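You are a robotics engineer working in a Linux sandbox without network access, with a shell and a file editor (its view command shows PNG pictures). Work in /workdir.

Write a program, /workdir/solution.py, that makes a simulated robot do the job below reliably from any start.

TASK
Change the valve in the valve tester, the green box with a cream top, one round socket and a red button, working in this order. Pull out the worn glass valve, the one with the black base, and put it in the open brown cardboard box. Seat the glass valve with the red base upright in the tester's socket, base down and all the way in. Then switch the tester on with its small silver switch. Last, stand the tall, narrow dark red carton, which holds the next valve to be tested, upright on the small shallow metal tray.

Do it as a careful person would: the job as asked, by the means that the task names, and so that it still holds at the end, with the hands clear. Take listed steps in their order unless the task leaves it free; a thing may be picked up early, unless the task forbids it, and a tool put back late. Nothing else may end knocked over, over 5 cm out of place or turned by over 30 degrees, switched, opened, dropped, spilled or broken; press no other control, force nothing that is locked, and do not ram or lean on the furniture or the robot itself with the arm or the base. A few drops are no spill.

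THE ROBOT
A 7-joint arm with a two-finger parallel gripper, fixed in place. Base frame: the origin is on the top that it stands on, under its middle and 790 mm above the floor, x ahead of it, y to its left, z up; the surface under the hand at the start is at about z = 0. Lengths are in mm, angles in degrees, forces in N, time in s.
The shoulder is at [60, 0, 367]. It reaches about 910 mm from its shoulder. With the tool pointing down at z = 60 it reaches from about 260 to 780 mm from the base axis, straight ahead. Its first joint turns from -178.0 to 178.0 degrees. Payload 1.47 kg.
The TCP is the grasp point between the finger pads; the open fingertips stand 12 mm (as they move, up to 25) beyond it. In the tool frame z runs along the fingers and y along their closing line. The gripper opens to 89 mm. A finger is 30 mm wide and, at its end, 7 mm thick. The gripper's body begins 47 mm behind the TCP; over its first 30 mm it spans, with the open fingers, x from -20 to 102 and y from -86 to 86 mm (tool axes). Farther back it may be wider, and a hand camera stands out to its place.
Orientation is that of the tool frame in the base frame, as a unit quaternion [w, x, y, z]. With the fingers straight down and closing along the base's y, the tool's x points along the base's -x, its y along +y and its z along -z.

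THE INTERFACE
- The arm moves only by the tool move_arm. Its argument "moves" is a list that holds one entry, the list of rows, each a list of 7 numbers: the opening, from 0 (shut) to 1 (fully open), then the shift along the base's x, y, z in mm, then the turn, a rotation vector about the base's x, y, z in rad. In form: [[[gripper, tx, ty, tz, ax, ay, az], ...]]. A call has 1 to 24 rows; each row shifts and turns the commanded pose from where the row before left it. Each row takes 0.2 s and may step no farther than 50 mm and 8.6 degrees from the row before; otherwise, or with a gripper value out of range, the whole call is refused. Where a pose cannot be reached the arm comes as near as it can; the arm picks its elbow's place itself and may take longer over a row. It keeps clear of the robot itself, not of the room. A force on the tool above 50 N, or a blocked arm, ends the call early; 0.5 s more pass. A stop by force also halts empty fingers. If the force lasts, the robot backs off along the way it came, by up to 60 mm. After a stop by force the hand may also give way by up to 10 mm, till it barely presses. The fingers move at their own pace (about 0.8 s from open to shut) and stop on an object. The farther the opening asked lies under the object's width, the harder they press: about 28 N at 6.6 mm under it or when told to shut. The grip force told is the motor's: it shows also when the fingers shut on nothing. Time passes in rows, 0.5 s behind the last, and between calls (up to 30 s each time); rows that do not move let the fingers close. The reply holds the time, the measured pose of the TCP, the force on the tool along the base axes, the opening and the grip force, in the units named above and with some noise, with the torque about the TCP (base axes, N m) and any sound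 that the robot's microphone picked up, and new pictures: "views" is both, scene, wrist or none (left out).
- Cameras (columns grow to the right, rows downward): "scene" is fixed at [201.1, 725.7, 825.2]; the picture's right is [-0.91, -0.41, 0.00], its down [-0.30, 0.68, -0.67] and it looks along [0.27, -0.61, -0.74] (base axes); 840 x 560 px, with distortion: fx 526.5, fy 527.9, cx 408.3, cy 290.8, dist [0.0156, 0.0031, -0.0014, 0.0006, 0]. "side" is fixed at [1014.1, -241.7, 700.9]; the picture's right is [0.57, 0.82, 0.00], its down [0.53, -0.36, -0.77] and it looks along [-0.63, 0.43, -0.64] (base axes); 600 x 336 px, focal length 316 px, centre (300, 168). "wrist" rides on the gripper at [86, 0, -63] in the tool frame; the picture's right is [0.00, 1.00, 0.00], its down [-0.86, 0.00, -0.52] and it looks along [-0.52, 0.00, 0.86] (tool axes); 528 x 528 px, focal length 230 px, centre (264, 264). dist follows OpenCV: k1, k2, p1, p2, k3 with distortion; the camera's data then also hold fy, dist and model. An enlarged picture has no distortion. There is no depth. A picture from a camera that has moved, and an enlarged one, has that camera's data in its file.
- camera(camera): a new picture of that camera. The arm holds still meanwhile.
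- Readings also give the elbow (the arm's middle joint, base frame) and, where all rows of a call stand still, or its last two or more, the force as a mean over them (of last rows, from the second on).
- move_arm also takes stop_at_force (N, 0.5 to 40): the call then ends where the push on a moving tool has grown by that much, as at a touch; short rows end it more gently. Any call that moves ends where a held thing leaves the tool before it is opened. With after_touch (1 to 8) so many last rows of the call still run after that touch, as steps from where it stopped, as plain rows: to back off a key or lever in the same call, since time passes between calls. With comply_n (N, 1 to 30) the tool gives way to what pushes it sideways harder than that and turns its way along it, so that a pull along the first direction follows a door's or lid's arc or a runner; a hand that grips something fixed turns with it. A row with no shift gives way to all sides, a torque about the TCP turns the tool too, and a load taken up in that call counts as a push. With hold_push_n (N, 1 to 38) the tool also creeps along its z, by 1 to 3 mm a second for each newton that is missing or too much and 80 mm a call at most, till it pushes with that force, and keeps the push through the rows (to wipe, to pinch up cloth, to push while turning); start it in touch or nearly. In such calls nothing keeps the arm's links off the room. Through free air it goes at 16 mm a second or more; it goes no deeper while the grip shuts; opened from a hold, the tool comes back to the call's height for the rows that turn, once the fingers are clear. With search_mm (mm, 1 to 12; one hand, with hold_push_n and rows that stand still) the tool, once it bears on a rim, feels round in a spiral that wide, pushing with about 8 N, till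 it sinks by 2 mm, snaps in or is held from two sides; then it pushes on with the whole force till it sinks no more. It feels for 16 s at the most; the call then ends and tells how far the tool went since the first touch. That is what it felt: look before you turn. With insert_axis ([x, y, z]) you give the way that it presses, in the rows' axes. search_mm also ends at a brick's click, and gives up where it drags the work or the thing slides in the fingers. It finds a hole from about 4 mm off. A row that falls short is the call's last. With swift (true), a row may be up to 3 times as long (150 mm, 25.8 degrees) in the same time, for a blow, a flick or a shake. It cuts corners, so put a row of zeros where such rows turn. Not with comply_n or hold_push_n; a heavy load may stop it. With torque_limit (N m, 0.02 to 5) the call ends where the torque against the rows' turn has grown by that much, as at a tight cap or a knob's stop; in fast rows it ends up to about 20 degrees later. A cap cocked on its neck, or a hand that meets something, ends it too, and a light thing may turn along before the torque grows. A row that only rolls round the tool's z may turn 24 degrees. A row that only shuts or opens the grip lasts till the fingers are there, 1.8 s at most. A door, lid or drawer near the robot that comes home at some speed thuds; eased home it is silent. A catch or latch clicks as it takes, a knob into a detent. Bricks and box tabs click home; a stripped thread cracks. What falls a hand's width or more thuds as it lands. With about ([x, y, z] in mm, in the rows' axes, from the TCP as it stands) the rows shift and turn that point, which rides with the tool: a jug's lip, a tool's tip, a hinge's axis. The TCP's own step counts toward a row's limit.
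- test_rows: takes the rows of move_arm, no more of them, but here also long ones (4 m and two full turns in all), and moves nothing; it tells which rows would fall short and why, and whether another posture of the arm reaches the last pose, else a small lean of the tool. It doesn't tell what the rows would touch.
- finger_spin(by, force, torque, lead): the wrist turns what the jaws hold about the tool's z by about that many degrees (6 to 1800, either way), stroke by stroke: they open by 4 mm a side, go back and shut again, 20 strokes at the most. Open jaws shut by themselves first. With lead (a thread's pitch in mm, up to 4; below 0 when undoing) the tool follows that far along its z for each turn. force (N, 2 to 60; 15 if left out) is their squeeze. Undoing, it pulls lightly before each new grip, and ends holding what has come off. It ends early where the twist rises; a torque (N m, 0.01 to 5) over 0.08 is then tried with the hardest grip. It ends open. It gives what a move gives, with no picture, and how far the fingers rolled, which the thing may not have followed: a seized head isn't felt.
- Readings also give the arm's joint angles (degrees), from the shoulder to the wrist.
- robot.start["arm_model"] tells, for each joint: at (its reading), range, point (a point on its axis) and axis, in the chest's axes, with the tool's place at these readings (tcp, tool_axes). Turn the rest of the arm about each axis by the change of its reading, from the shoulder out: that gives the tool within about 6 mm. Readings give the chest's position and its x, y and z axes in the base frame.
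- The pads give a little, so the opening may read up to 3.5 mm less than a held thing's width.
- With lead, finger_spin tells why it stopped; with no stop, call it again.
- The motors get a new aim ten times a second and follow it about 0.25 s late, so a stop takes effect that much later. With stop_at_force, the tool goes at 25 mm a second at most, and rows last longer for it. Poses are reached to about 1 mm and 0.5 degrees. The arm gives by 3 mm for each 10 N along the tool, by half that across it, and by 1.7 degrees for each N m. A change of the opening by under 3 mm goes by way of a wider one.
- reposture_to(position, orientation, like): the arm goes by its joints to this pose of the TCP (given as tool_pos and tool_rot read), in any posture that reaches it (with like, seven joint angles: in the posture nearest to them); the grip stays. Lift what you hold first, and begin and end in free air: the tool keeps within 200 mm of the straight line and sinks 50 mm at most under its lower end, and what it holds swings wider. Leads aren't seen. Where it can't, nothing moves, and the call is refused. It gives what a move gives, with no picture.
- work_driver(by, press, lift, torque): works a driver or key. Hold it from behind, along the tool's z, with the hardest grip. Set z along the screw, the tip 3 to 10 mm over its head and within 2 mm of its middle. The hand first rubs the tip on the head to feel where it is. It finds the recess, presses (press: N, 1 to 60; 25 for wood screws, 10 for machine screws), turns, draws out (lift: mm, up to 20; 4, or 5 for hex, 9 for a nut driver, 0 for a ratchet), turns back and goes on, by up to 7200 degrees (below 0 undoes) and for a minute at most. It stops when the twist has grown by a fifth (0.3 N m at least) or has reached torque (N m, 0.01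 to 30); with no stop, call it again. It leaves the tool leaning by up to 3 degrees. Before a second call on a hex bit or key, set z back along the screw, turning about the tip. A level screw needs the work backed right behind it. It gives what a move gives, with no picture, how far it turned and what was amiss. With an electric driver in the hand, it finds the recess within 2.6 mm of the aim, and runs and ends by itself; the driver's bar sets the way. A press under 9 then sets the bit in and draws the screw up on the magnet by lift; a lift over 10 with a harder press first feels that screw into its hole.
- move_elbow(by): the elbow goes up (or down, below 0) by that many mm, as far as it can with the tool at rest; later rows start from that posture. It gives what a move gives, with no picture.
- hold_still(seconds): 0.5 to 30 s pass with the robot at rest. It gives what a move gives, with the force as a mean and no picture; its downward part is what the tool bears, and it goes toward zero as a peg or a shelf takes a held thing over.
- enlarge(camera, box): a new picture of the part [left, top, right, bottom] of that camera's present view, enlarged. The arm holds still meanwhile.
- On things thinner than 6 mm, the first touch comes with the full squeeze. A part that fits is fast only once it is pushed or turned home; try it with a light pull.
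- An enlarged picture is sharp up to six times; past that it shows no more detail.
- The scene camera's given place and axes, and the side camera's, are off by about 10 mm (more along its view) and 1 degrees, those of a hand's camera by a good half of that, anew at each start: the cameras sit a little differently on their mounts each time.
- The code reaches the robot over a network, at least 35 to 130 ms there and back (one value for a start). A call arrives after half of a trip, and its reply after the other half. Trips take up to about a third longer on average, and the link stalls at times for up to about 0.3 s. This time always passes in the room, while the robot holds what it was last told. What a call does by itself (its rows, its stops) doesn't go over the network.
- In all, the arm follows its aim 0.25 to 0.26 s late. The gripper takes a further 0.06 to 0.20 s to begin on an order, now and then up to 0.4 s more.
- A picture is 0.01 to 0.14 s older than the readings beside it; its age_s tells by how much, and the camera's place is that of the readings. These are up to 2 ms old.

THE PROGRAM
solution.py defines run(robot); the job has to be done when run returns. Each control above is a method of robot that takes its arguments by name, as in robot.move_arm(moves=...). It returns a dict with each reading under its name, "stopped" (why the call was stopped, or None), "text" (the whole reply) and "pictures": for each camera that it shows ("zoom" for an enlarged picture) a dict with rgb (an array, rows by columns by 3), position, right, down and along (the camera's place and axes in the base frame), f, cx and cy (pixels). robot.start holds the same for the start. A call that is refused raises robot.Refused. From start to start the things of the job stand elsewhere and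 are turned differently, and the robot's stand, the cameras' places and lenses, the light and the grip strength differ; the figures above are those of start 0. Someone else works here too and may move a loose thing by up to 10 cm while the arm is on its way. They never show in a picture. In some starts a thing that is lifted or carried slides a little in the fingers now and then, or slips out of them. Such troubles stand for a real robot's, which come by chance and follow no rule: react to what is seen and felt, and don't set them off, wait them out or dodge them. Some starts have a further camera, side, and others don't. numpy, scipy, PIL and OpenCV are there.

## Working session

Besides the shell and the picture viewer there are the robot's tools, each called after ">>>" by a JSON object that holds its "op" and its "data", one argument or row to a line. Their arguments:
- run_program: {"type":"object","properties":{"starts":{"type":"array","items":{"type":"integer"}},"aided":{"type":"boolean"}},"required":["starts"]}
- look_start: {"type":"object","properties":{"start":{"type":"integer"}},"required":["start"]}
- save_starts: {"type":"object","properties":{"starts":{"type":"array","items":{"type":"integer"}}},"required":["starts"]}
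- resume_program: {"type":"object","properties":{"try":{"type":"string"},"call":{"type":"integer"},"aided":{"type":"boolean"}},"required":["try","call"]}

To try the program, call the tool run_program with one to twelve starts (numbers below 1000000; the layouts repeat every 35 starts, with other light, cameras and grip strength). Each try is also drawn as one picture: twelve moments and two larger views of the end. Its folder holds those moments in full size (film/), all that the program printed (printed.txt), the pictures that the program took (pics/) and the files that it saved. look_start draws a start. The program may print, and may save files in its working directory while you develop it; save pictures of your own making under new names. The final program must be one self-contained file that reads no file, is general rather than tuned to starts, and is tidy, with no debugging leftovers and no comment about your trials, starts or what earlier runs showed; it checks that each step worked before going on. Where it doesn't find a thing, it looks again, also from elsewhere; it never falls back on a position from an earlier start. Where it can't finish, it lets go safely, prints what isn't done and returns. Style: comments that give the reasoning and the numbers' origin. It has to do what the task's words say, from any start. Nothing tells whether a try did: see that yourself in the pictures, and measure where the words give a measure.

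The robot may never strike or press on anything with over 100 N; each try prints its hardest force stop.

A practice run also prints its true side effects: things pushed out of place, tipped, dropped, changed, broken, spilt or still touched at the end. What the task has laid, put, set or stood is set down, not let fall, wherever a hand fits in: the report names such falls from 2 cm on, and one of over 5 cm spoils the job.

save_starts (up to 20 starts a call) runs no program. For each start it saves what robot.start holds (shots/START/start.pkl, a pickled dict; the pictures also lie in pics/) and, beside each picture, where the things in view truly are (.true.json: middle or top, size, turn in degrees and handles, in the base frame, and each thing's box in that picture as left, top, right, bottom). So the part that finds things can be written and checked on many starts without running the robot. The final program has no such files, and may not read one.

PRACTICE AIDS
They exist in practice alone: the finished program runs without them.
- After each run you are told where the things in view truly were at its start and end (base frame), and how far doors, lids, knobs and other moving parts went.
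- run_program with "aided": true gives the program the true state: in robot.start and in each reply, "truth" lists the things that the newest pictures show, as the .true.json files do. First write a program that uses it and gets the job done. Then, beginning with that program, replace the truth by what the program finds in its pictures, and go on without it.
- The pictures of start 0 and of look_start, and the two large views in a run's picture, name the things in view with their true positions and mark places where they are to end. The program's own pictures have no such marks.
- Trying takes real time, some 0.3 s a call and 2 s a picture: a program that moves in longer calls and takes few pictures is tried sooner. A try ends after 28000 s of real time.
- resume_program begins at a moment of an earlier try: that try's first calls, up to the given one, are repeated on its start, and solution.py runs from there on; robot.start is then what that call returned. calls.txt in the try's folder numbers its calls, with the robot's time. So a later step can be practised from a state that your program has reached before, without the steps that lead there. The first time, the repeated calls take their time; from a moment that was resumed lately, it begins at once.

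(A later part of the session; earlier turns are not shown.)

>>> {"op": "run_program", "data": {
  "starts": [210,212,213,217,219,222,225,229],
  "aided": true
}}

```text
start 210: the program ran to its end; ended at 496 s after 205 calls; force stops 0; side effects: valve was dropped, not set down; picture: runs/025_start210/film.png
truly, at the start (base frame, mm): power valve middle [732.0, -53.0, 105.0], turned -45.0 degrees; mailing carton middle [406.0, 449.0, 50.0], turned -66.0 degrees; power valve middle [515.0, 224.0, 41.0], turned -153.0 degrees; valve tester socket top [732.0, -53.0, 63.0], turned -135.0 degrees; valve tester power switch middle [753.0, 68.0, 72.0], turned to -0.0 degrees (shut 0.0, open 50.0); boxed power valve middle [625.0, 99.0, 48.0], turned 45.0 degrees; parts tray middle [691.0, 161.0, 7.0], turned -42.0 degrees; fume extractor fan wheel middle [432.0, -346.0, 115.0], turned to 0.0 degrees (shut 0.0, open 360.0); fume extractor middle [431.0, -346.0, 101.0], turned -135.0 degrees; soldering station heat knob middle [527.0, -209.0, 62.0], turned to 0.0 degrees (shut 0.0, open 270.0); cable tag printer power switch middle [281.0, -411.0, 87.0], turned to -0.0 degrees (shut 0.0, open 50.0); jack plug with its wire hooked on middle [235.0, -128.0, 88.0], turned -135.0 degrees; fume extractor power switch middle [423.0, -274.0, 17.0], turned to -0.0 degrees (shut 0.0, open 50.0); spring vice sprung jaw middle [218.0, -135.0, 77.0], slid to 0.5 (shut 0.0, open 16.0); solder wire dispenser middle [371.0, -102.0, 31.0], turned -135.0 degrees; soldering station power switch middle [577.0, -155.0, 64.0], turned to -0.0 degrees (shut 0.0, open 50.0)
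truly, at the end (base frame, mm): power valve middle [410.0, 447.0, 47.0], turned 52.0 degrees; mailing carton middle [406.0, 449.0, 50.0], turned -66.0 degrees; power valve middle [587.0, 70.0, 15.0], turned -128.0 degrees; valve tester socket top [732.0, -53.0, 63.0], turned -135.0 degrees; valve tester power switch middle [753.0, 68.0, 72.0], turned to -0.0 degrees (shut 0.0, open 50.0); boxed power valve middle [625.0, 99.0, 48.0], turned 45.0 degrees; parts tray middle [691.0, 161.0, 7.0], turned -42.0 degrees; metronome pendulum catch middle [446.0, 148.0, 202.0], turned to -0.0 degrees (shut 0.0, open 70.0); metronome pendulum middle [440.0, 154.0, 131.0], turned to 0.0 degrees (shut -28.0, open 28.0); soldering iron middle [412.0, 13.0, 43.0], turned -135.0 degrees; metronome winding key middle [424.0, 71.0, 40.0], turned to -0.0 degrees (shut 0.0, open 360.0); metronome middle [471.0, 123.0, 105.0], turned -135.0 degrees; solder wire dispenser middle [371.0, -102.0, 31.0], turned -135.0 degrees; soldering station power switch middle [577.0, -155.0, 64.0], turned to -0.0 degrees (shut 0.0, open 50.0); jack plug with its wire hooked on middle [235.0, -128.0, 88.0], turned -135.0 degrees; soldering station heat knob middle [527.0, -209.0, 62.0], turned to 0.0 degrees (shut 0.0, open 270.0)
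truly, parts that move: valve tester power switch turns from 0 (shut) to 50 (open) degrees: -0 at the start, -0 to -0 on the way, -0 at the end; fume extractor fan wheel turns from 0 (shut) to 360 (open) degrees: 0 at the start, 0 to 0 on the way, 0 at the end; soldering station heat knob turns from 0 (shut) to 270 (open) degrees: 0 at the start, 0 to 0 on the way, 0 at the end; cable tag printer power switch turns from 0 (shut) to 50 (open) degrees: -0 at the start, -0 to -0 on the way, -0 at the end; fume extractor power switch turns from 0 (shut) to 50 (open) degrees: -0 at the start, -0 to -0 on the way, -0 at the end; spring vice sprung jaw slides from 0 (shut) to 16 (open) mm: 0.5 at the start, 0.5 to 0.5 on the way, 0.5 at the end; soldering station power switch turns from 0 (shut) to 50 (open) degrees: -0 at the start, -0 to -0 on the way, -0 at the end; metronome pendulum catch turns from 0 (shut) to 70 (open) degrees: -0 at the start, -0 to -0 on the way, -0 at the end
Trying again: the valve with the red base slipped out of the fingers
Trying again: the hand has no room to take the valve with the red base
Trying again: the hand has no room to take the valve with the red base
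Trying again: the hand has no room to take the valve with the red base
Trying again: the hand has no room to take the valve with the red base
Trying again: the hand has no room to take the valve with the red base
Trying again: the hand has no room to take the valve with the red base
Trying again: the hand has no room to take the valve with the red base
Trying again: the hand has no room to take the valve with the red base
Trying again: the hand has no room to take the valve with the red base
Trying again: the hand has no room to take the valve with the red base
Trying again: the hand has no room to take the valve with the red base
Trying again: the hand has no room to take the valve with the red base
Trying again: the hand has no room to take the valve with the red base
Not done: seating the new valve; switching the tester on; standing the carton on the tray

start 212: the program ran to its end; ended at 409 s after 191 calls; force stops 0; side effects: valve was dropped, not set down; picture: runs/025_start212/film.png
truly, at the start (base frame, mm): power valve middle [697.0, -88.0, 105.0], turned -45.0 degrees; mailing carton middle [354.0, 416.0, 50.0], turned -124.0 degrees; power valve middle [586.0, 408.0, 41.0], turned -70.0 degrees; valve tester socket top [697.0, -88.0, 63.0], turned -135.0 degrees; valve tester power switch middle [717.0, 32.0, 72.0], turned to -0.0 degrees (shut 0.0, open 50.0); boxed power valve middle [541.0, 48.0, 48.0], turned 36.0 degrees; parts tray middle [635.0, 94.0, 7.0], turned -152.0 degrees; metronome pendulum catch middle [410.0, 113.0, 202.0], turned to -0.0 degrees (shut 0.0, open 70.0); metronome pendulum middle [405.0, 118.0, 131.0], turned to 0.0 degrees (shut -28.0, open 28.0); radio microphone pack middle [562.0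, 308.0, 28.0], turned -135.0 degrees; metronome middle [436.0, 88.0, 105.0], turned -135.0 degrees; radio microphone pack middle [612.0, 357.0, 28.0], turned -135.0 degrees; radio microphone pack middle [615.0, 255.0, 28.0], turned -135.0 degrees
truly, at the end (base frame, mm): power valve middle [354.0, 410.0, 47.0], turned -33.0 degrees; mailing carton middle [354.0, 417.0, 50.0], turned -124.0 degrees; power valve middle [619.0, 146.0, 22.0], turned -148.0 degrees; valve tester socket top [697.0, -88.0, 63.0], turned -135.0 degrees; valve tester power switch middle [717.0, 32.0, 72.0], turned to -0.0 degrees (shut 0.0, open 50.0); boxed power valve middle [541.0, 48.0, 48.0], turned 36.0 degrees; parts tray middle [635.0, 94.0, 7.0], turned -152.0 degrees; radio microphone pack middle [562.0, 308.0, 28.0], turned -135.0 degrees; radio microphone pack middle [612.0, 357.0, 28.0], turned -135.0 degrees; metronome pendulum catch middle [410.0, 113.0, 202.0], turned to -0.0 degrees (shut 0.0, open 70.0); radio microphone pack middle [615.0, 255.0, 28.0], turned -135.0 degrees; radio microphone pack middle [665.0, 304.0, 28.0], turned -135.0 degrees; metronome pendulum middle [405.0, 118.0, 131.0], turned to 0.0 degrees (shut -28.0, open 28.0); yellow test lead second plug middle [671.0, 411.0, 8.0], turned -137.0 degrees; yellow test lead first plug middle [721.0, 460.0, 8.0], turned -137.0 degrees; battery meter test button middle [689.0, 194.0, 29.0], slid to -0.0 (shut 0.0, open 2.0)
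truly, parts that move: valve tester power switch turns from 0 (shut) to 50 (open) degrees: -0 at the start, -0 to -0 on the way, -0 at the end; metronome pendulum catch turns from 0 (shut) to 70 (open) degrees: -0 at the start, -0 to -0 on the way, -0 at the end; metronome pendulum turns from -28 (shut) to 28 (open) degrees: 0 at the start, 0 to 0 on the way, 0 at the end; metronome winding key turns from 0 (shut) to 360 (open) degrees: -0 at the start, -0 to -0 on the way, -0 at the end; soldering station power switch turns from 0 (shut) to 50 (open) degrees: -0 at the start, -0 to -0 on the way, -0 at the end; soldering station heat knob turns from 0 (shut) to 270 (open) degrees: 0 at the start, 0 to 0 on the way, 0 at the end; valve tester test button slides from 0 (shut) to 2 (open) mm: -0 at the start, -0 to -0 on the way, -0 at the end; battery meter test button slides from 0 (shut) to 2 (open) mm: -0 at the start, -0 to -0 on the way, -0 at the end
Trying again: the valve with the red base slipped out of the fingers
Giving up: the valve with the red base isn't found
Not done: seating the new valve; switching the tester on; standing the carton on the tray

start 213: the program ran to its end; ended at 467 s after 242 calls; force stops 0; side effects: none; picture: runs/025_start213/film.png
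truly, at the start (base frame, mm): power valve middle [732.0, -53.0, 105.0], turned -45.0 degrees; mailing carton middle [627.0, 653.0, 50.0], turned 163.0 degrees; power valve middle [515.0, 23.0, 41.0], turned 69.0 degrees; valve tester socket top [732.0, -53.0, 63.0], turned -135.0 degrees; valve tester power switch middle [753.0, 68.0, 72.0], turned to -0.0 degrees (shut 0.0, open 50.0); boxed power valve middle [421.0, 234.0, 48.0], turned 66.0 degrees; parts tray middle [642.0, 149.0, 7.0], turned 15.0 degrees; metronome pendulum catch middle [446.0, 148.0, 202.0], turned to -0.0 degrees (shut 0.0, open 70.0); metronome pendulum middle [440.0, 154.0, 131.0], turned to 0.0 degrees (shut -28.0, open 28.0); metronome middle [471.0, 123.0, 105.0], turned -135.0 degrees; radio microphone pack middle [597.0, 343.0, 28.0], turned -135.0 degrees; radio microphone pack middle [647.0, 393.0, 28.0], turned -135.0 degrees; radio microphone pack middle [650.0, 290.0, 28.0], turned -135.0 degrees; metronome winding key middle [424.0, 71.0, 40.0], turned to -0.0 degrees (shut 0.0, open 360.0)
truly, at the end (base frame, mm): power valve middle [592.0, 634.0, 47.0], turned 15.0 degrees; mailing carton middle [627.0, 653.0, 50.0], turned 163.0 degrees; power valve middle [734.0, -52.0, 105.0], turned 86.0 degrees; valve tester socket top [732.0, -53.0, 63.0], turned -135.0 degrees; valve tester power switch middle [760.0, 60.0, 72.0], turned to 50.0 degrees (shut 0.0, open 50.0); boxed power valve middle [642.0, 149.0, 50.0], turned 14.0 degrees; parts tray middle [642.0, 149.0, 7.0], turned 15.0 degrees; metronome pendulum catch middle [446.0, 148.0, 202.0], turned to -0.0 degrees (shut 0.0, open 70.0); metronome pendulum middle [440.0, 154.0, 131.0], turned to 0.0 degrees (shut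 -28.0, open 28.0); metronome middle [471.0, 123.0, 105.0], turned -135.0 degrees; metronome winding key middle [424.0, 71.0, 40.0], turned to -0.0 degrees (shut 0.0, open 360.0); soldering iron middle [412.0, 13.0, 43.0], turned -135.0 degrees; valve tester test button middle [714.0, 36.0, 63.0], slid to -0.0 (shut 0.0, open 2.0); radio microphone pack middle [650.0, 290.0, 28.0], turned -135.0 degrees; battery meter test button middle [724.0, 229.0, 29.0], slid to -0.0 (shut 0.0, open 2.0); radio microphone pack middle [597.0, 343.0, 28.0], turned -135.0 degrees
truly, parts that move: valve tester power switch turns from 0 (shut) to 50 (open) degrees: -0 at the start, -0 to 50 on the way, 50 at the end; metronome pendulum catch turns from 0 (shut) to 70 (open) degrees: -0 at the start, -0 to -0 on the way, -0 at the end; metronome pendulum turns from -28 (shut) to 28 (open) degrees: 0 at the start, 0 to 0 on the way, 0 at the end; metronome winding key turns from 0 (shut) to 360 (open) degrees: -0 at the start, -0 to -0 on the way, -0 at the end; soldering station power switch turns from 0 (shut) to 50 (open) degrees: -0 at the start, -0 to -0 on the way, -0 at the end; soldering station heat knob turns from 0 (shut) to 270 (open) degrees: 0 at the start, 0 to 0 on the way, 0 at the end; valve tester test button slides from 0 (shut) to 2 (open) mm: -0 at the start, -0 to -0 on the way, -0 at the end; battery meter test button slides from 0 (shut) to 2 (open) mm: -0 at the start, -0 to -0 on the way, -0 at the end
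Trying again: the valve with the red base slipped out of the fingers
Trying again: the valve with the red base slipped out of the fingers
Trying again: the valve tester is no longer where it was
Trying again: the dark red carton slipped out of the fingers
All steps are done.

start 217: the program ran to its end; ended at 485 s after 201 calls; force stops 0; side effects: valvebox tipped; picture: runs/025_start217/film.png
truly, at the start (base frame, mm): power valve middle [732.0, -53.0, 105.0], turned -45.0 degrees; mailing carton middle [494.0, 497.0, 50.0], turned 67.0 degrees; power valve middle [377.0, 304.0, 41.0], turned 58.0 degrees; valve tester socket top [732.0, -53.0, 63.0], turned -135.0 degrees; valve tester power switch middle [753.0, 68.0, 72.0], turned to -0.0 degrees (shut 0.0, open 50.0); boxed power valve middle [476.0, 246.0, 48.0], turned 126.0 degrees; parts tray middle [563.0, 212.0, 7.0], turned 57.0 degrees; soldering station heat knob middle [527.0, -209.0, 62.0], turned to 0.0 degrees (shut 0.0, open 270.0); fume extractor fan wheel middle [432.0, -346.0, 115.0], turned to 0.0 degrees (shut 0.0, open 360.0); soldering station power switch middle [577.0, -155.0, 64.0], turned to -0.0 degrees (shut 0.0, open 50.0); metronome pendulum catch middle [446.0, 148.0, 202.0], turned to -0.0 degrees (shut 0.0, open 70.0); solder wire dispenser middle [371.0, -102.0, 31.0], turned -135.0 degrees; soldering iron middle [412.0, 13.0, 43.0], turned -135.0 degrees; fume extractor middle [431.0, -346.0, 101.0], turned -135.0 degrees; jack plug with its wire hooked on middle [235.0, -128.0, 88.0], turned -135.0 degrees; soldering station middle [566.0, -212.0, 48.0], turned -135.0 degrees
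truly, at the end (base frame, mm): power valve middle [488.0, 489.0, 47.0], turned 18.0 degrees; mailing carton middle [494.0, 497.0, 50.0], turned 67.0 degrees; power valve middle [733.0, -53.0, 105.0], turned -30.0 degrees; valve tester socket top [732.0, -53.0, 63.0], turned -135.0 degrees; valve tester power switch middle [760.0, 60.0, 72.0], turned to 50.0 degrees (shut 0.0, open 50.0); boxed power valve middle [562.0, 212.0, 50.0], turned -47.0 degrees; parts tray middle [563.0, 212.0, 7.0], turned 57.0 degrees; metronome pendulum catch middle [446.0, 148.0, 202.0], turned to -0.0 degrees (shut 0.0, open 70.0); metronome pendulum middle [440.0, 154.0, 131.0], turned to 0.0 degrees (shut -28.0, open 28.0); metronome middle [471.0, 123.0, 105.0], turned -135.0 degrees; radio microphone pack middle [597.0, 343.0, 28.0], turned -135.0 degrees; metronome winding key middle [424.0, 71.0, 40.0], turned to -0.0 degrees (shut 0.0, open 360.0); radio microphone pack middle [650.0, 290.0, 28.0], turned -135.0 degrees; radio microphone pack middle [647.0, 393.0, 28.0], turned -135.0 degrees; radio microphone pack middle [700.0, 340.0, 28.0], turned -135.0 degrees; battery meter test button middle [724.0, 229.0, 29.0], slid to -0.0 (shut 0.0, open 2.0)
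truly, parts that move: valve tester power switch turns from 0 (shut) to 50 (open) degrees: -0 at the start, -0 to 50 on the way, 50 at the end; soldering station heat knob turns from 0 (shut) to 270 (open) degrees: 0 at the start, 0 to 0 on the way, 0 at the end; fume extractor fan wheel turns from 0 (shut) to 360 (open) degrees: 0 at the start, 0 to 0 on the way, 0 at the end; soldering station power switch turns from 0 (shut) to 50 (open) degrees: -0 at the start, -0 to -0 on the way, -0 at the end; metronome pendulum catch turns from 0 (shut) to 70 (open) degrees: -0 at the start, -0 to -0 on the way, -0 at the end; metronome pendulum turns from -28 (shut) to 28 (open) degrees: 0 at the start, 0 to 0 on the way, 0 at the end; metronome winding key turns from 0 (shut) to 360 (open) degrees: -0 at the start, -0 to -0 on the way, -0 at the end; valve tester test button slides from 0 (shut) to 2 (open) mm: -0 at the start, -0 to -0 on the way, -0 at the end
Trying again: the dark red carton slipped out of the fingers
Trying again: there is no clear way for the arm
Trying again: the hand has no room to take the dark red carton
Trying again: the hand has no room to take the dark red carton
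Trying again: the hand has no room to take the dark red carton
Trying again: the hand has no room to take the dark red carton
Trying again: there is no clear way for the arm
All steps are done.

start 219: the program ran to its end; ended at 310 s after 154 calls; force stops 0; side effects: none; picture: runs/025_start219/film.png
truly, at the start (base frame, mm): power valve middle [767.0, -17.0, 105.0], turned -45.0 degrees; mailing carton middle [390.0, 382.0, 50.0], turned -117.0 degrees; power valve middle [525.0, 275.0, 41.0], turned 106.0 degrees; valve tester socket top [767.0, -17.0, 63.0], turned -135.0 degrees; valve tester power switch middle [788.0, 103.0, 72.0], turned to -0.0 degrees (shut 0.0, open 50.0); boxed power valve middle [649.0, 251.0, 48.0], turned -169.0 degrees; parts tray middle [726.0, 196.0, 7.0], turned -42.0 degrees; metronome pendulum catch middle [481.0, 184.0, 202.0], turned to -0.0 degrees (shut 0.0, open 70.0); metronome pendulum middle [476.0, 189.0, 131.0], turned to 0.0 degrees (shut -28.0, open 28.0); soldering iron middle [447.0, 48.0, 43.0], turned -135.0 degrees; jack plug with its wire hooked on middle [270.0, -92.0, 88.0], turned -135.0 degrees; metronome winding key middle [459.0, 106.0, 40.0], turned to -0.0 degrees (shut 0.0, open 360.0); metronome middle [507.0, 158.0, 105.0], turned -135.0 degrees; spring vice sprung jaw middle [254.0, -100.0, 77.0], slid to 0.5 (shut 0.0, open 16.0); solder wire dispenser middle [406.0, -67.0, 31.0], turned -135.0 degrees; soldering station power switch middle [612.0, -119.0, 64.0], turned to -0.0 degrees (shut 0.0, open 50.0)
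truly, at the end (base frame, mm): power valve middle [441.0, 393.0, 21.0], turned 107.0 degrees; mailing carton middle [390.0, 382.0, 50.0], turned -117.0 degrees; power valve middle [769.0, -17.0, 105.0], turned 75.0 degrees; valve tester socket top [767.0, -17.0, 63.0], turned -135.0 degrees; valve tester power switch middle [796.0, 95.0, 72.0], turned to 50.0 degrees (shut 0.0, open 50.0); boxed power valve middle [726.0, 197.0, 50.0], turned -134.0 degrees; parts tray middle [726.0, 196.0, 7.0], turned -42.0 degrees; metronome pendulum catch middle [481.0, 184.0, 202.0], turned to -0.0 degrees (shut 0.0, open 70.0); metronome pendulum middle [476.0, 189.0, 131.0], turned to 0.0 degrees (shut -28.0, open 28.0); metronome middle [507.0, 158.0, 105.0], turned -135.0 degrees; metronome winding key middle [459.0, 106.0, 40.0], turned to -0.0 degrees (shut 0.0, open 360.0); soldering iron middle [447.0, 48.0, 43.0], turned -135.0 degrees; valve tester test button middle [750.0, 71.0, 63.0], slid to -0.0 (shut 0.0, open 2.0); soldering iron cord middle [616.0, -41.0, 11.0]; soldering station power switch middle [612.0, -119.0, 64.0], turned to -0.0 degrees (shut 0.0, open 50.0); solder wire dispenser middle [406.0, -67.0, 31.0], turned -135.0 degrees
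truly, parts that move: valve tester power switch turns from 0 (shut) to 50 (open) degrees: -0 at the start, -0 to 50 on the way, 50 at the end; metronome pendulum catch turns from 0 (shut) to 70 (open) degrees: -0 at the start, -0 to -0 on the way, -0 at the end; metronome pendulum turns from -28 (shut) to 28 (open) degrees: 0 at the start, 0 to 0 on the way, 0 at the end; metronome winding key turns from 0 (shut) to 360 (open) degrees: -0 at the start, -0 to -0 on the way, -0 at the end; spring vice sprung jaw slides from 0 (shut) to 16 (open) mm: 0.5 at the start, 0.5 to 0.5 on the way, 0.5 at the end; soldering station power switch turns from 0 (shut) to 50 (open) degrees: -0 at the start, -0 to -0 on the way, -0 at the end; soldering station heat knob turns from 0 (shut) to 270 (open) degrees: 0 at the start, 0 to 0 on the way, 0 at the end; battery meter test button slides from 0 (shut) to 2 (open) mm: -0 at the start, -0 to -0 on the way, -0 at the end
Trying again: the valve with the black base slipped out of the fingers
All steps are done.

start 222: the program ran to its end; ended at 261 s after 128 calls; force stops 0; side effects: valve was dropped, not set down; power valve was let fall 13 cm into its place; picture: runs/025_start222/film.png
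truly, at the start (base frame, mm): power valve middle [732.0, -53.0, 105.0], turned -45.0 degrees; mailing carton middle [395.0, 467.0, 50.0], turned 51.0 degrees; power valve middle [365.0, 207.0, 41.0], turned 146.0 degrees; valve tester socket top [732.0, -53.0, 63.0], turned -135.0 degrees; valve tester power switch middle [753.0, 68.0, 72.0], turned to -0.0 degrees (shut 0.0, open 50.0); boxed power valve middle [551.0, 200.0, 48.0], turned 162.0 degrees; parts tray middle [631.0, 146.0, 7.0], turned 36.0 degrees; metronome pendulum catch middle [446.0, 148.0, 202.0], turned to -0.0 degrees (shut 0.0, open 70.0); metronome pendulum middle [440.0, 154.0, 131.0], turned to 0.0 degrees (shut -28.0, open 28.0); metronome middle [471.0, 123.0, 105.0], turned -135.0 degrees; metronome winding key middle [424.0, 71.0, 40.0], turned to -0.0 degrees (shut 0.0, open 360.0); soldering iron middle [412.0, 13.0, 43.0], turned -135.0 degrees; jack plug with its wire hooked on middle [235.0, -128.0, 88.0], turned -135.0 degrees; solder wire dispenser middle [371.0, -102.0, 31.0], turned -135.0 degrees; spring vice sprung jaw middle [218.0, -135.0, 77.0], slid to 0.5 (shut 0.0, open 16.0)
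truly, at the end (base frame, mm): power valve middle [417.0, 414.0, 47.0], turned 60.0 degrees; mailing carton middle [395.0, 467.0, 50.0], turned 51.0 degrees; power valve middle [733.0, -52.0, 105.0], turned 113.0 degrees; valve tester socket top [732.0, -53.0, 63.0], turned -135.0 degrees; valve tester power switch middle [760.0, 60.0, 72.0], turned to 50.0 degrees (shut 0.0, open 50.0); boxed power valve middle [631.0, 146.0, 50.0], turned 124.0 degrees; parts tray middle [631.0, 146.0, 7.0], turned 36.0 degrees; metronome pendulum catch middle [446.0, 148.0, 202.0], turned to -0.0 degrees (shut 0.0, open 70.0); metronome pendulum middle [440.0, 154.0, 131.0], turned to 0.0 degrees (shut -28.0, open 28.0); metronome middle [471.0, 123.0, 105.0], turned -135.0 degrees; metronome winding key middle [424.0, 71.0, 40.0], turned to -0.0 degrees (shut 0.0, open 360.0); soldering iron middle [412.0, 13.0, 43.0], turned -135.0 degrees; valve tester test button middle [714.0, 36.0, 63.0], slid to -0.0 (shut 0.0, open 2.0); radio microphone pack middle [650.0, 290.0, 28.0], turned -135.0 degrees; battery meter test button middle [724.0, 229.0, 29.0], slid to -0.0 (shut 0.0, open 2.0); radio microphone pack middle [597.0, 343.0, 28.0], turned -135.0 degrees
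truly, parts that move: valve tester power switch turns from 0 (shut) to 50 (open) degrees: -0 at the start, -0 to 50 on the way, 50 at the end; metronome pendulum catch turns from 0 (shut) to 70 (open) degrees: -0 at the start, -0 to -0 on the way, -0 at the end; metronome pendulum turns from -28 (shut) to 28 (open) degrees: 0 at the start, 0 to 0 on the way, 0 at the end; metronome winding key turns from 0 (shut) to 360 (open) degrees: -0 at the start, -0 to -0 on the way, -0 at the end; spring vice sprung jaw slides from 0 (shut) to 16 (open) mm: 0.5 at the start, 0.5 to 0.5 on the way, 0.5 at the end; soldering station power switch turns from 0 (shut) to 50 (open) degrees: -0 at the start, -0 to -0 on the way, -0 at the end; soldering station heat knob turns from 0 (shut) to 270 (open) degrees: 0 at the start, 0 to 0 on the way, 0 at the end; valve tester test button slides from 0 (shut) to 2 (open) mm: -0 at the start, -0 to -0 on the way, -0 at the end
Trying again: the valve with the black base slipped out of the fingers
All steps are done.

start 225: the program ran to its end; ended at 382 s after 166 calls; force stops 0; side effects: valve was dropped, not set down; power valve was let fall 16 cm into its place; picture: runs/025_start225/film.png
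truly, at the start (base frame, mm): power valve middle [732.0, -53.0, 105.0], turned -45.0 degrees; mailing carton middle [357.0, 368.0, 50.0], turned 102.0 degrees; power valve middle [615.0, 43.0, 41.0], turned -85.0 degrees; valve tester socket top [732.0, -53.0, 63.0], turned -135.0 degrees; valve tester power switch middle [753.0, 68.0, 72.0], turned to -0.0 degrees (shut 0.0, open 50.0); boxed power valve middle [584.0, 268.0, 48.0], turned -52.0 degrees; parts tray middle [691.0, 161.0, 7.0], turned -42.0 degrees; metronome pendulum catch middle [446.0, 148.0, 202.0], turned to -0.0 degrees (shut 0.0, open 70.0); metronome pendulum middle [440.0, 154.0, 131.0], turned to 0.0 degrees (shut -28.0, open 28.0); metronome middle [471.0, 123.0, 105.0], turned -135.0 degrees; soldering iron middle [412.0, 13.0, 43.0], turned -135.0 degrees; metronome winding key middle [424.0, 71.0, 40.0], turned to -0.0 degrees (shut 0.0, open 360.0); soldering station power switch middle [577.0, -155.0, 64.0], turned to -0.0 degrees (shut 0.0, open 50.0); solder wire dispenser middle [371.0, -102.0, 31.0], turned -135.0 degrees; jack plug with its wire hooked on middle [235.0, -128.0, 88.0], turned -135.0 degrees; soldering station heat knob middle [527.0, -209.0, 62.0], turned to 0.0 degrees (shut 0.0, open 270.0)
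truly, at the end (base frame, mm): power valve middle [430.0, 199.0, 15.0], turned -34.0 degrees; mailing carton middle [357.0, 368.0, 50.0], turned 102.0 degrees; power valve middle [615.0, 43.0, 41.0], turned -85.0 degrees; valve tester socket top [732.0, -53.0, 63.0], turned -135.0 degrees; valve tester power switch middle [753.0, 68.0, 72.0], turned to -0.0 degrees (shut 0.0, open 50.0); boxed power valve middle [584.0, 268.0, 48.0], turned -52.0 degrees; parts tray middle [691.0, 161.0, 7.0], turned -42.0 degrees; metronome pendulum catch middle [446.0, 148.0, 202.0], turned to -0.0 degrees (shut 0.0, open 70.0); radio microphone pack middle [597.0, 343.0, 28.0], turned -135.0 degrees; metronome pendulum middle [440.0, 154.0, 131.0], turned to 0.0 degrees (shut -28.0, open 28.0); radio microphone pack middle [647.0, 393.0, 28.0], turned -135.0 degrees; radio microphone pack middle [650.0, 290.0, 28.0], turned -135.0 degrees; radio microphone pack middle [700.0, 340.0, 28.0], turned -135.0 degrees; metronome middle [471.0, 123.0, 105.0], turned -135.0 degrees; yellow test lead second plug middle [707.0, 446.0, 8.0], turned -137.0 degrees; battery meter test button middle [724.0, 229.0, 29.0], slid to -0.0 (shut 0.0, open 2.0)
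truly, parts that move: valve tester power switch turns from 0 (shut) to 50 (open) degrees: -0 at the start, -0 to -0 on the way, -0 at the end; metronome pendulum catch turns from 0 (shut) to 70 (open) degrees: -0 at the start, -0 to -0 on the way, -0 at the end; metronome pendulum turns from -28 (shut) to 28 (open) degrees: 0 at the start, 0 to 0 on the way, 0 at the end; metronome winding key turns from 0 (shut) to 360 (open) degrees: -0 at the start, -0 to -0 on the way, -0 at the end; soldering station power switch turns from 0 (shut) to 50 (open) degrees: -0 at the start, -0 to -0 on the way, -0 at the end; soldering station heat knob turns from 0 (shut) to 270 (open) degrees: 0 at the start, 0 to 0 on the way, 0 at the end; valve tester test button slides from 0 (shut) to 2 (open) mm: -0 at the start, -0 to -0 on the way, -0 at the end; spring vice sprung jaw slides from 0 (shut) to 16 (open) mm: 0.5 at the start, 0.5 to 0.5 on the way, 0.5 at the end
Trying again: the valve with the black base slipped out of the fingers
Giving up: the valve with the black base isn't found
Not done: putting the worn valve in the box; seating the new valve; switching the tester on; standing the carton on the tray

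start 229: the program ran to its end; ended at 328 s after 171 calls; force stops 0; side effects: none; picture: runs/025_start229/film.png
truly, at the start (base frame, mm): power valve middle [769.0, -52.0, 101.0], turned 10.0 degrees; mailing carton middle [382.0, 464.0, 50.0], turned 49.0 degrees; power valve middle [621.0, 109.0, 41.0], turned -92.0 degrees; valve tester socket top [732.0, -53.0, 63.0], turned -135.0 degrees; valve tester power switch middle [753.0, 68.0, 72.0], turned to -0.0 degrees (shut 0.0, open 50.0); boxed power valve middle [444.0, 264.0, 48.0], turned -79.0 degrees; parts tray middle [691.0, 161.0, 7.0], turned -42.0 degrees; metronome pendulum catch middle [446.0, 148.0, 202.0], turned to -0.0 degrees (shut 0.0, open 70.0); metronome pendulum middle [441.0, 153.0, 131.0], turned to 0.0 degrees (shut -28.0, open 28.0); metronome middle [471.0, 123.0, 105.0], turned -135.0 degrees; radio microphone pack middle [598.0, 343.0, 28.0], turned -135.0 degrees; radio microphone pack middle [647.0, 392.0, 28.0], turned -135.0 degrees; radio microphone pack middle [651.0, 290.0, 28.0], turned -135.0 degrees; metronome winding key middle [424.0, 70.0, 40.0], turned to -0.0 degrees (shut 0.0, open 360.0)
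truly, at the end (base frame, mm): power valve middle [367.0, 468.0, 47.0], turned 101.0 degrees; mailing carton middle [382.0, 464.0, 50.0], turned 49.0 degrees; power valve middle [732.0, -55.0, 105.0], turned -172.0 degrees; valve tester socket top [732.0, -53.0, 63.0], turned -135.0 degrees; valve tester power switch middle [760.0, 60.0, 72.0], turned to 50.0 degrees (shut 0.0, open 50.0); boxed power valve middle [662.0, 167.0, 50.0], turned -134.0 degrees; parts tray middle [661.0, 168.0, 7.0], turned -42.0 degrees; metronome pendulum catch middle [446.0, 148.0, 202.0], turned to -0.0 degrees (shut 0.0, open 70.0); metronome pendulum middle [441.0, 153.0, 131.0], turned to 0.0 degrees (shut -28.0, open 28.0); metronome middle [471.0, 123.0, 105.0], turned -135.0 degrees; metronome winding key middle [424.0, 70.0, 40.0], turned to -0.0 degrees (shut 0.0, open 360.0); soldering iron middle [412.0, 12.0, 43.0], turned -135.0 degrees; valve tester test button middle [714.0, 35.0, 63.0], slid to -0.0 (shut 0.0, open 2.0); radio microphone pack middle [651.0, 290.0, 28.0], turned -135.0 degrees; battery meter test button middle [724.0, 229.0, 29.0], slid to -0.0 (shut 0.0, open 2.0); radio microphone pack middle [598.0, 343.0, 28.0], turned -135.0 degrees
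truly, parts that move: valve tester power switch turns from 0 (shut) to 50 (open) degrees: -0 at the start, -0 to 50 on the way, 50 at the end; metronome pendulum catch turns from 0 (shut) to 70 (open) degrees: -0 at the start, -0 to -0 on the way, -0 at the end; metronome pendulum turns from -28 (shut) to 28 (open) degrees: 0 at the start, 0 to 0 on the way, 0 at the end; metronome winding key turns from 0 (shut) to 360 (open) degrees: -0 at the start, -0 to -0 on the way, -0 at the end; soldering station power switch turns from 0 (shut) to 50 (open) degrees: -0 at the start, -0 to -0 on the way, -0 at the end; soldering station heat knob turns from 0 (shut) to 270 (open) degrees: 0 at the start, 0 to 0 on the way, 0 at the end; valve tester test button slides from 0 (shut) to 2 (open) mm: -0 at the start, -0 to -0 on the way, -0 at the end; battery meter test button slides from 0 (shut) to 2 (open) mm: -0 at the start, -0 to -0 on the way, -0 at the end
Trying again: the valve with the red base slipped out of the fingers
Trying again: the metal tray is no longer where it was
All steps are done.
```

```bash
cd /workdir && ls && wc -l src/*.py && cat build.sh && ls runs | tail -12
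```

```text
__pycache__
build.sh
dev
pics
runs
shots
solution.py
src
start0
tmp
  378 src/a_motion.py
  163 src/b_vision.py
  184 src/c_looks.py
  524 src/d_things.py
  412 src/e_job.py
 1661 total
#!/bin/bash
# usage: build.sh [dev [hookfile]]
cd /workdir
cat src/a_*.py src/b_*.py src/c_*.py src/d_*.py src/e_*.py > solution.py
if [ "$1" = dev ]; then cat dev/tail.py >> solution.py; [ -n "$2" ] && cat "$2" >> solution.py; fi
python3 -m py_compile solution.py && python3 -m pyflakes solution.py 2>/dev/null; wc -l solution.py
024_start185
024_start190
024_start192
024_start194
025_start210
025_start212
025_start213
025_start217
025_start219
025_start222
025_start225
025_start229
```

```bash
cd /workdir && cat src/a_motion.py
```

```text
"""Changes the valve in the valve tester, switches the tester on and stands the next valve's carton on the tray.

Everything is found with the hand camera. A sweep over the bench gives a relief map (stereo from the arm's own
motion) and the things of the job, which are fitted to the pictures as shapes of known size. Grips, places and ways
are chosen for the room that they leave the hand. Each thing is looked at again just before it is needed, set down
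by touch and checked; whatever has moved, slid or fallen is looked for and the step is taken up again.

Lengths are in mm and angles in degrees. A pose is (x, y, z, yaw, pitch) of the TCP: the fingers always close along
a level line, yaw is the side on which the camera stands, and pitch leans the fingertips toward that side.
The hand's figures come from the robot's description. The things' sizes and tints are measures of the parts
themselves; their places are always taken from the pictures.
"""
import cv2
import numpy as np
from scipy import ndimage
from scipy.optimize import least_squares
from scipy.sparse.csgraph import dijkstra
from scipy.spatial.transform import Rotation

UP = np.array([0.0, 0.0, 1.0])
FULL_OPENING = 89.0
# The relief map covers the bench as far as the arm reaches, in cells about as fine as stereo is sure.
CELL = 5.0
GROUND = np.stack(np.mgrid[100:1001:CELL, -400:901:CELL, 0:1], -1)[:, :, 0]


class Trouble(Exception):
    """A step went wrong in a way that a fresh look and another try may mend."""


class Missing(Exception):
    """A thing isn't found anywhere on the bench."""


# ---------------------------------------------------------------- geometry

def unit(v):
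    return v / np.maximum(np.linalg.norm(v, axis=-1, keepdims=True), 1e-9)


def wrap(degrees, period=360.0):
    return (degrees + period / 2) % period - period / 2


def compass(degrees):
    return np.array([np.cos(np.radians(degrees)), np.sin(np.radians(degrees)), 0.0])


def bearing(v):
    return np.degrees(np.arctan2(v[..., 1], v[..., 0]))


def turn_z(degrees):
    return np.column_stack([compass(degrees), compass(degrees + 90), UP])


def turn(degrees):
    """The matrix of a rotation vector."""
    return Rotation.from_rotvec(np.radians(degrees)).as_matrix()


def tool_axes(poses):
    yaw, pitch = np.radians(poses[..., 3]), np.radians(poses[..., 4])
    cy, sy, cp, sp = np.cos(yaw), np.sin(yaw), np.cos(pitch), np.sin(pitch)
    return np.stack([np.stack([cy * cp, sy, cy * sp], -1),
                     np.stack([sy * cp, -cy, sy * sp], -1),
                     np.stack([sp, 0 * sp, -cp], -1)], -2)


def shifted(pose, by):
    return pose + np.append(by, [0, 0])


def raised(pose, by):
    return shifted(pose, by * UP)


def distance(a, b):
    """Between poses; a degree moves the hand's far parts by about 2 mm."""
    return np.linalg.norm((a - b) * [1, 1, 1, 2, 2], axis=-1)


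def between(corners, step, swing):
    """Poses along a chain of poses, at most `step` mm and `swing` degrees apart."""
    out = []
    for a, b in zip(corners, corners[1:]):
        d = b - a
        count = int(np.ceil(max(np.linalg.norm(d[:3]) / step, np.hypot(*d[3:]) / swing, 1e-9)))
        out += [a + d * (i + 1) / count for i in range(count)]
    return np.array(out)


# ---------------------------------------------------------------- the arm and the room it needs

def fingertip(opening):
    """How far the fingertips stand beyond the TCP: they swing on an arc, from 12 mm when open to 25 when shut."""
    return 25.0 - 13.0 * (opening / FULL_OPENING) ** 3


def hand_spheres(opening):
    """Spheres (x, y, z, radius; tool axes) that fill the camera, the wrist, the gripper's body and the fingers."""
    half, tip = opening / 2, fingertip(opening)
    spheres = [(92, 0, -74, 24), (68, 0, -105, 16)]
    spheres += [(-42, y, z, 16) for y in (-7, 7) for z in (-91, -109)]
    spheres += [(0, 0, z, 46) for z in (-165, -205, -250)]
    for y in (-30, 0, 30):
        spheres += [(0, y, -68, 23), (0, y, -98, 31), (0, 0.6 * y, -128, 38)]
    for side in (-1, 1):
        spheres += [(x, side * (half + 4), tip - back, 4.5) for x in (-11, 0, 11) for back in (4, 18)]
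        for x in (-7, 7):
            spheres += [(x, side * (half + 12), tip - 34, 10), (x, side * (half + 20), tip - 52, 14)]
        spheres.append((0, side * (0.75 * half + 36), -62, 18))
    return np.array(spheres, float)


class Linkage:
    """The arm's proportions, from its model: tells which poses it takes with the elbow up, and where its links lie."""

    def __init__(self, start):
        model = start["arm_model"]
        point, axis = np.array(model["point"]), np.array(model["axis"])
        self.shoulder = np.array(start["chest position"]) + point[1]
        self.upper = np.linalg.norm(point[3] - point[1])
        self.fore = np.linalg.norm(point[5] - point[3])
        self.kink = np.arccos(abs(unit(point[5] - point[3]) @ axis[4]))
        # The last joint's axis passes the wrist's hinge at a distance.
        to_tcp = np.array(model["tcp"]) - point[5]
        self.hand = abs(to_tcp @ axis[6])
        self.offset = np.sqrt(to_tcp @ to_tcp - self.hand ** 2)

    def heading(self, places):
        return bearing(places - self.shoulder)

    def around(self, radius, heading, z=0.0):
        return self.shoulder * [1, 1, 0] + radius * compass(heading) + z * UP

    def solve(self, poses):
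        """Which poses lie well within the joints' ranges, and for each some points along the forearm's two sides."""
        axes = tool_axes(poses)
        x, z = axes[..., 0], axes[..., 2]
        knuckle = poses[:, :3] - self.hand * z
        forearm = unit((knuckle - self.shoulder) * [1, 1, 0])
        ahead = unit(forearm - z * np.sum(forearm * z, 1, keepdims=True))
        sideways = np.cross(z, ahead)
        # The wrist's place and the forearm's direction depend on each other; a few rounds settle both.
        for _ in range(8):
            bent, leaning = (np.sum(forearm * way, 1, keepdims=True) for way in (ahead, sideways))
            leaning -= np.clip(leaning, -0.1, 0.1)  # the elbow takes up a lean of 6 degrees by swinging a little
            across = unit((np.abs(bent) + 0.05) * ahead + np.sign(bent) * leaning * sideways)
            wrist = knuckle - self.offset * across
            span = wrist - self.shoulder
            out, reach = unit(span * [1, 1, 0]), np.linalg.norm(span, axis=1)
            cosine = (reach ** 2 + self.fore ** 2 - self.upper ** 2) / (2 * reach * self.fore)
            slope = np.arcsin(span[:, 2] / reach) - np.arccos(np.clip(cosine, -1, 1)) - self.kink
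            forearm = out * np.cos(slope)[:, None] + UP * np.sin(slope)[:, None]
        hinge = np.cross(across, z)
        twist = np.degrees(np.arccos(np.clip(np.sum(hinge * np.cross(UP, out), 1), -1, 1)))
        bend = np.degrees(np.arctan2(np.sum(forearm * across, 1), np.sum(forearm * z, 1)))
        roll = np.degrees(np.arccos(np.clip(np.sum(across * x, 1), -1, 1)))
        # Near a straight wrist, a sideways lean would spin the forearm; well bent back, the wrist may twist far.
        easy = ((reach < self.upper + self.fore - 6) & (reach > 200) & (bend > -78) & (roll < 155)
                & (twist < np.where(bend < -30, 110, 50)))
        links = [wrist + side * 42 * hinge - back * forearm for side in (-1, 1) for back in (0, 70, 140, 210)]
        return easy, np.stack(links, 1)


class Room:
    """What the arm must keep off: the known things by their shapes, and all else by the relief map."""

    AMPLE = 20.0  # mm; well over the errors of the map and of the arm together
    ROOMY = 25.0  # the same on the way, where rows cut corners by a few millimetres

    def __init__(self, linkage):
        self.linkage = linkage
        self.things = {}
        self.mishaps = []  # poses at which something went wrong
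        self.random = np.random.default_rng(0)
        self.set_fixtures(np.zeros(GROUND.shape[:2]))

    def set_fixtures(self, heights):
        """Tables the distance to the relief, from the distances sideways on each level."""
        levels = np.arange(0, 340, CELL, dtype=np.float32)
        aside = [cv2.distanceTransform(np.uint8(heights < z), cv2.DIST_L2, cv2.DIST_MASK_PRECISE) for z in levels]
        squares = (np.minimum(aside, 200) * CELL) ** 2
        self.field = np.sqrt(np.dstack([(squares + (levels[:, None, None] - z) ** 2).min(0) for z in levels]))
        self.heights = heights

    def note(self, thing):
        """Keeps a thing's true shape and takes its blurred image out of the map.

        Stereo widens everything by about 10 mm a side, so what is then left beside it under three cells wide is
        more of that image.
        """
        self.things[type(thing)] = thing
        heights = np.where(thing.covers(GROUND, 11), 0, self.heights)
        self.set_fixtures(np.where(thing.covers(GROUND, 30), ndimage.grey_opening(heights, 3), heights))

    def gap(self, points, ignore=None):
        cells = np.moveaxis((points - GROUND[0, 0]) / CELL, -1, 0)
        gap = np.minimum(points[..., 2], 3 + ndimage.map_coordinates(self.field, cells, order=1, mode="nearest"))
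        for kind, thing in self.things.items():
            for centre, axes, size in thing.blocks() if kind is not ignore else ():
                out = np.abs((points - centre) @ axes) - np.asarray(size) / 2
                gap = np.minimum(gap, np.linalg.norm(np.maximum(out, 0), axis=-1) + np.minimum(out.max(-1), 0))
        return gap

    def clearance(self, poses, spheres, ignore=None):
        """The least gap round the hand and the forearm (50 mm thick) at each pose; far below 0 if out of reach."""
        easy, links = self.linkage.solve(poses)
        result = np.full(len(poses), -1000.0)
        for some in np.split(np.flatnonzero(easy), range(500, easy.sum(), 500)) if easy.any() else ():
            centres = poses[some, None, :3] + spheres[:, :3] @ tool_axes(poses[some]).transpose(0, 2, 1)
            result[some] = np.minimum((self.gap(centres, ignore) - spheres[:, 3]).min(1),
                                      self.gap(links[some], ignore).min(1) - 50)
        return result

    def choose(self, poses, costs, spheres, rise=0.0, ignore=None):
        """(cost, pose) of the best pose that is clear up to `rise` above it. Halving an ample gap costs about 10."""
        best = (np.inf, None)
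        for mishap in self.mishaps:
            # The next try there is made with the hand turned, so it neither sees nor meets just the same again.
            costs = costs + 8 * (np.abs(poses - mishap)[:, [0, 1, 3]] < 25).all(1)
        order = np.argsort(costs, kind="stable")
        for batch in np.array_split(order, len(order) // 200 + 1):
            if not len(batch) or costs[batch[0]] >= best[0]:
                break
            gaps = np.min([self.clearance(raised(poses[batch], up), spheres, ignore)
                           for up in np.linspace(0, rise, int(rise / 30) + 1)], 0)
            total = costs[batch] + np.where(gaps > 1.5, 14 * np.log(self.AMPLE / np.clip(gaps, 1, self.AMPLE)), np.inf)
            if total.min() < best[0]:
                best = total.min(), poses[batch[total.argmin()]]
        return best

    def route(self, a, b, spheres):
        """The corners of a roomy way from a to b: straight, or up and over, or else through a roadmap.

        Low ways come first, so that whatever slips out of the fingers has least far to fall.
        """
        ends = np.maximum(self.clearance(np.array([a, b]), spheres), 4) - 2
        lifts = [[raised(end, max(0, z - end[2])) for end in (a, b)] for z in (0, 150, 175, 200, 240)]
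        for lift in lifts:
            poses = between([a, *lift, b], 15, 6)
            # No way is roomier than its ends, but it has to widen away from them.
            near_ends = np.minimum(ends[0] + distance(poses, a) / 8, ends[1] + distance(poses, b) / 8)
            if (self.clearance(poses, spheres) >= np.minimum(self.ROOMY, near_ends)).all():
                return [*lift, b]
        # Poses strewn round the straight way, each turned like one of its ends or plainly along the arm.
        count, draw = 900, self.random
        nodes = a + (b - a) * np.clip(draw.uniform(-0.3, 1.3, (count, 3)), 0, 1)[:, [0, 0, 0, 1, 2]]
        nodes[:, :2] += draw.normal(0, 1, (count, 2)) * draw.uniform(10, 130, (count, 1))
        nodes[:, 2] = draw.uniform(min(a[2], b[2]), 330, count)
        nodes[::3, 3] = self.linkage.heading(nodes[::3, :3])
        nodes[::4, 4] = 10
        nodes = np.concatenate([np.concatenate(lifts[1:]), nodes[self.clearance(nodes, spheres) > 8]])
        nodes = np.concatenate([[a], nodes, [b]])
        nearest = np.argsort(distance(nodes[:, None], nodes), 1)[:, 1:]
        # Each is linked to its 9 nearest; the two ends, which lie in tight spots, to 60.
        degrees = [60] + [9] * (len(nodes) - 2) + [60]
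        pairs = {tuple(sorted((i, j))) for i, row in enumerate(nearest) for j in row[:degrees[i]]}
        nodes = self.cheapest(nodes, sorted(pairs), spheres)
        return list(self.cheapest(nodes, list(zip(*np.triu_indices(len(nodes), 1))), spheres)[1:])

    def cheapest(self, nodes, pairs, spheres):
        """The best chain from the first node to the last along these links. Narrow stretches count many times over."""
        links = [between(nodes[list(pair)], 15, 6) for pair in pairs]
        poses = np.concatenate(links)
        gaps = self.clearance(poses, spheres)
        # The hand may leave wherever it has come to stand.
        gaps = np.where(distance(poses, nodes[0]) < 35, np.maximum(gaps, 2), gaps)
        weights = np.where(gaps > 1, (self.ROOMY / np.clip(gaps, 1, self.ROOMY)) ** 3, np.inf)
        tolls = np.full((len(nodes),) * 2, np.inf)
        for (i, j), part in zip(pairs, np.split(weights, np.cumsum([len(link) for link in links]))):
            tolls[i, j] = 10 + (distance(nodes[i], nodes[j]) + 1) * part.mean()
        _, before = dijkstra(tolls, directed=False, indices=len(nodes) - 1, return_predecessors=True)
        if before[0] < 0:
            raise Trouble("there is no clear way for the arm")
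        chain = [0]
        while before[chain[-1]] >= 0:
            chain.append(before[chain[-1]])
        return nodes[chain]


class Arm:
    """Turns poses into the robot's relative rows. `pose` is where the tool is meant to be, `place` where it is."""

    def __init__(self, robot):
        self.robot = robot
        self.opening = FULL_OPENING
        self.held = None  # the thing in the fingers, in the tool's axes
        self.read(robot.start)
        self.adopt_reading()

    def read(self, reply):
        self.reply = reply
        w, x, y, z = reply["tool_rot"]
        self.place = np.array(reply["tool_pos"], float)
        self.axes = Rotation.from_quat([x, y, z, w]).as_matrix()
        self.width = max(reply["width"], 0.0)

    def adopt_reading(self, near_yaw=0.0):
        x, y, z = self.axes.T
        yaw = near_yaw + wrap(bearing(y) + 90 - near_yaw)
        self.pose = np.append(self.place, [yaw, np.degrees(np.arctan2(x[2], -z[2]))])
        self.aim_axes = self.axes

    def send(self, rows, **options):
        rows = [[self.opening / FULL_OPENING] + [float(v) for v in row] for row in rows]
        self.read(self.robot.move_arm(moves=[rows], **options))
        # A row that is out of reach ends the call too, though that doesn't count as a stop.
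        stopped, short = self.reply["stopped"] or "", "out of reach" in self.reply["text"]
        if stopped or short:
            self.adopt_reading(self.pose[3])
        if self.held and self.width < self.held.width / 2:
            raise Trouble(f"the {self.held.name} slipped out of the fingers")
        if short or "blocked" in stopped:
            raise Trouble("the arm can't reach a pose on its way" if short else "the arm has met something")
        return self.reply

    def follow(self, corners, step=40.0, **options):
        """Goes through these poses in rows of at most `step` mm; tells whether it was stopped on the way."""
        poses = between([self.pose] + list(corners), step, 7.5)  # a row may turn by 8.6, and a call has 24 rows
        for first in range(0, len(poses), 24):
            rows = []
            for pose in poses[first:first + 24]:
                axes = tool_axes(pose)
                rows.append([*(pose - self.pose)[:3], *Rotation.from_matrix(axes @ self.aim_axes.T).as_rotvec()])
                self.pose, self.aim_axes = pose, axes
            if self.send(rows, **options)["stopped"]:
                return True
        return False

    def move(self, *corners, **options):
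        """A move that is to touch nothing."""
        if self.follow(corners, **options):
            reason = self.reply["stopped"]
            self.rest()
            raise Trouble(reason)

    def rest(self, **options):
        return self.send([[0] * 6] * 2, **options)

    def trim(self):
        """Takes out the few millimetres by which a long move ends off its aim, down to what the arm can hold."""
        for _ in range(3):
            error = self.pose[:3] - self.place
            twist = Rotation.from_matrix(self.aim_axes @ self.axes.T).as_rotvec()
            if np.linalg.norm(error[:2]) < 0.6 and abs(error[2]) < 1.5:
                break
            if np.linalg.norm(error) > 20 or np.linalg.norm(twist) > 0.12:
                self.adopt_reading(self.pose[3])
                raise Trouble("the arm falls short of its aim")
            self.send([[*error, *twist], [0] * 6])

    def grip(self, opening):
        self.opening = opening
        self.send([[0] * 6])

    @property
    def flipped(self):
        """Passing a straight shoulder or wrist, a link may spin half round; planned poses twist one by 110 at most."""
        return max(abs(self.reply["joint angles"][joint]) for joint in (2, 4)) > 115

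    def unwind(self, pose):
        """Goes by the joints to a pose over the bench, in the plain posture (elbow up) that Linkage reckons with."""
        # With the elbow up and the last joint at its middle (a rolling row may turn by 24), the way there is short.
        if self.flipped:
            self.read(self.robot.move_elbow(by=300))
        roll = self.reply["joint angles"][6]
        count = int(abs(roll) / 22) + 1
        rows = np.tile([0, 0, 0, *self.axes[:, 2]], (count, 1)) * np.radians(roll / count)
        self.send(-rows)
        x, y, z, w = Rotation.from_matrix(tool_axes(pose)).as_quat()
        try:
            self.read(self.robot.reposture_to(position=pose[:3].tolist(), orientation=[w, x, y, z],
                                              like=[pose[3], -25, 0, 135, 0, 45, 0]))
        except self.robot.Refused:
            self.send(rows)  # the present posture serves too, if with less room
        self.adopt_reading(pose[3])
```

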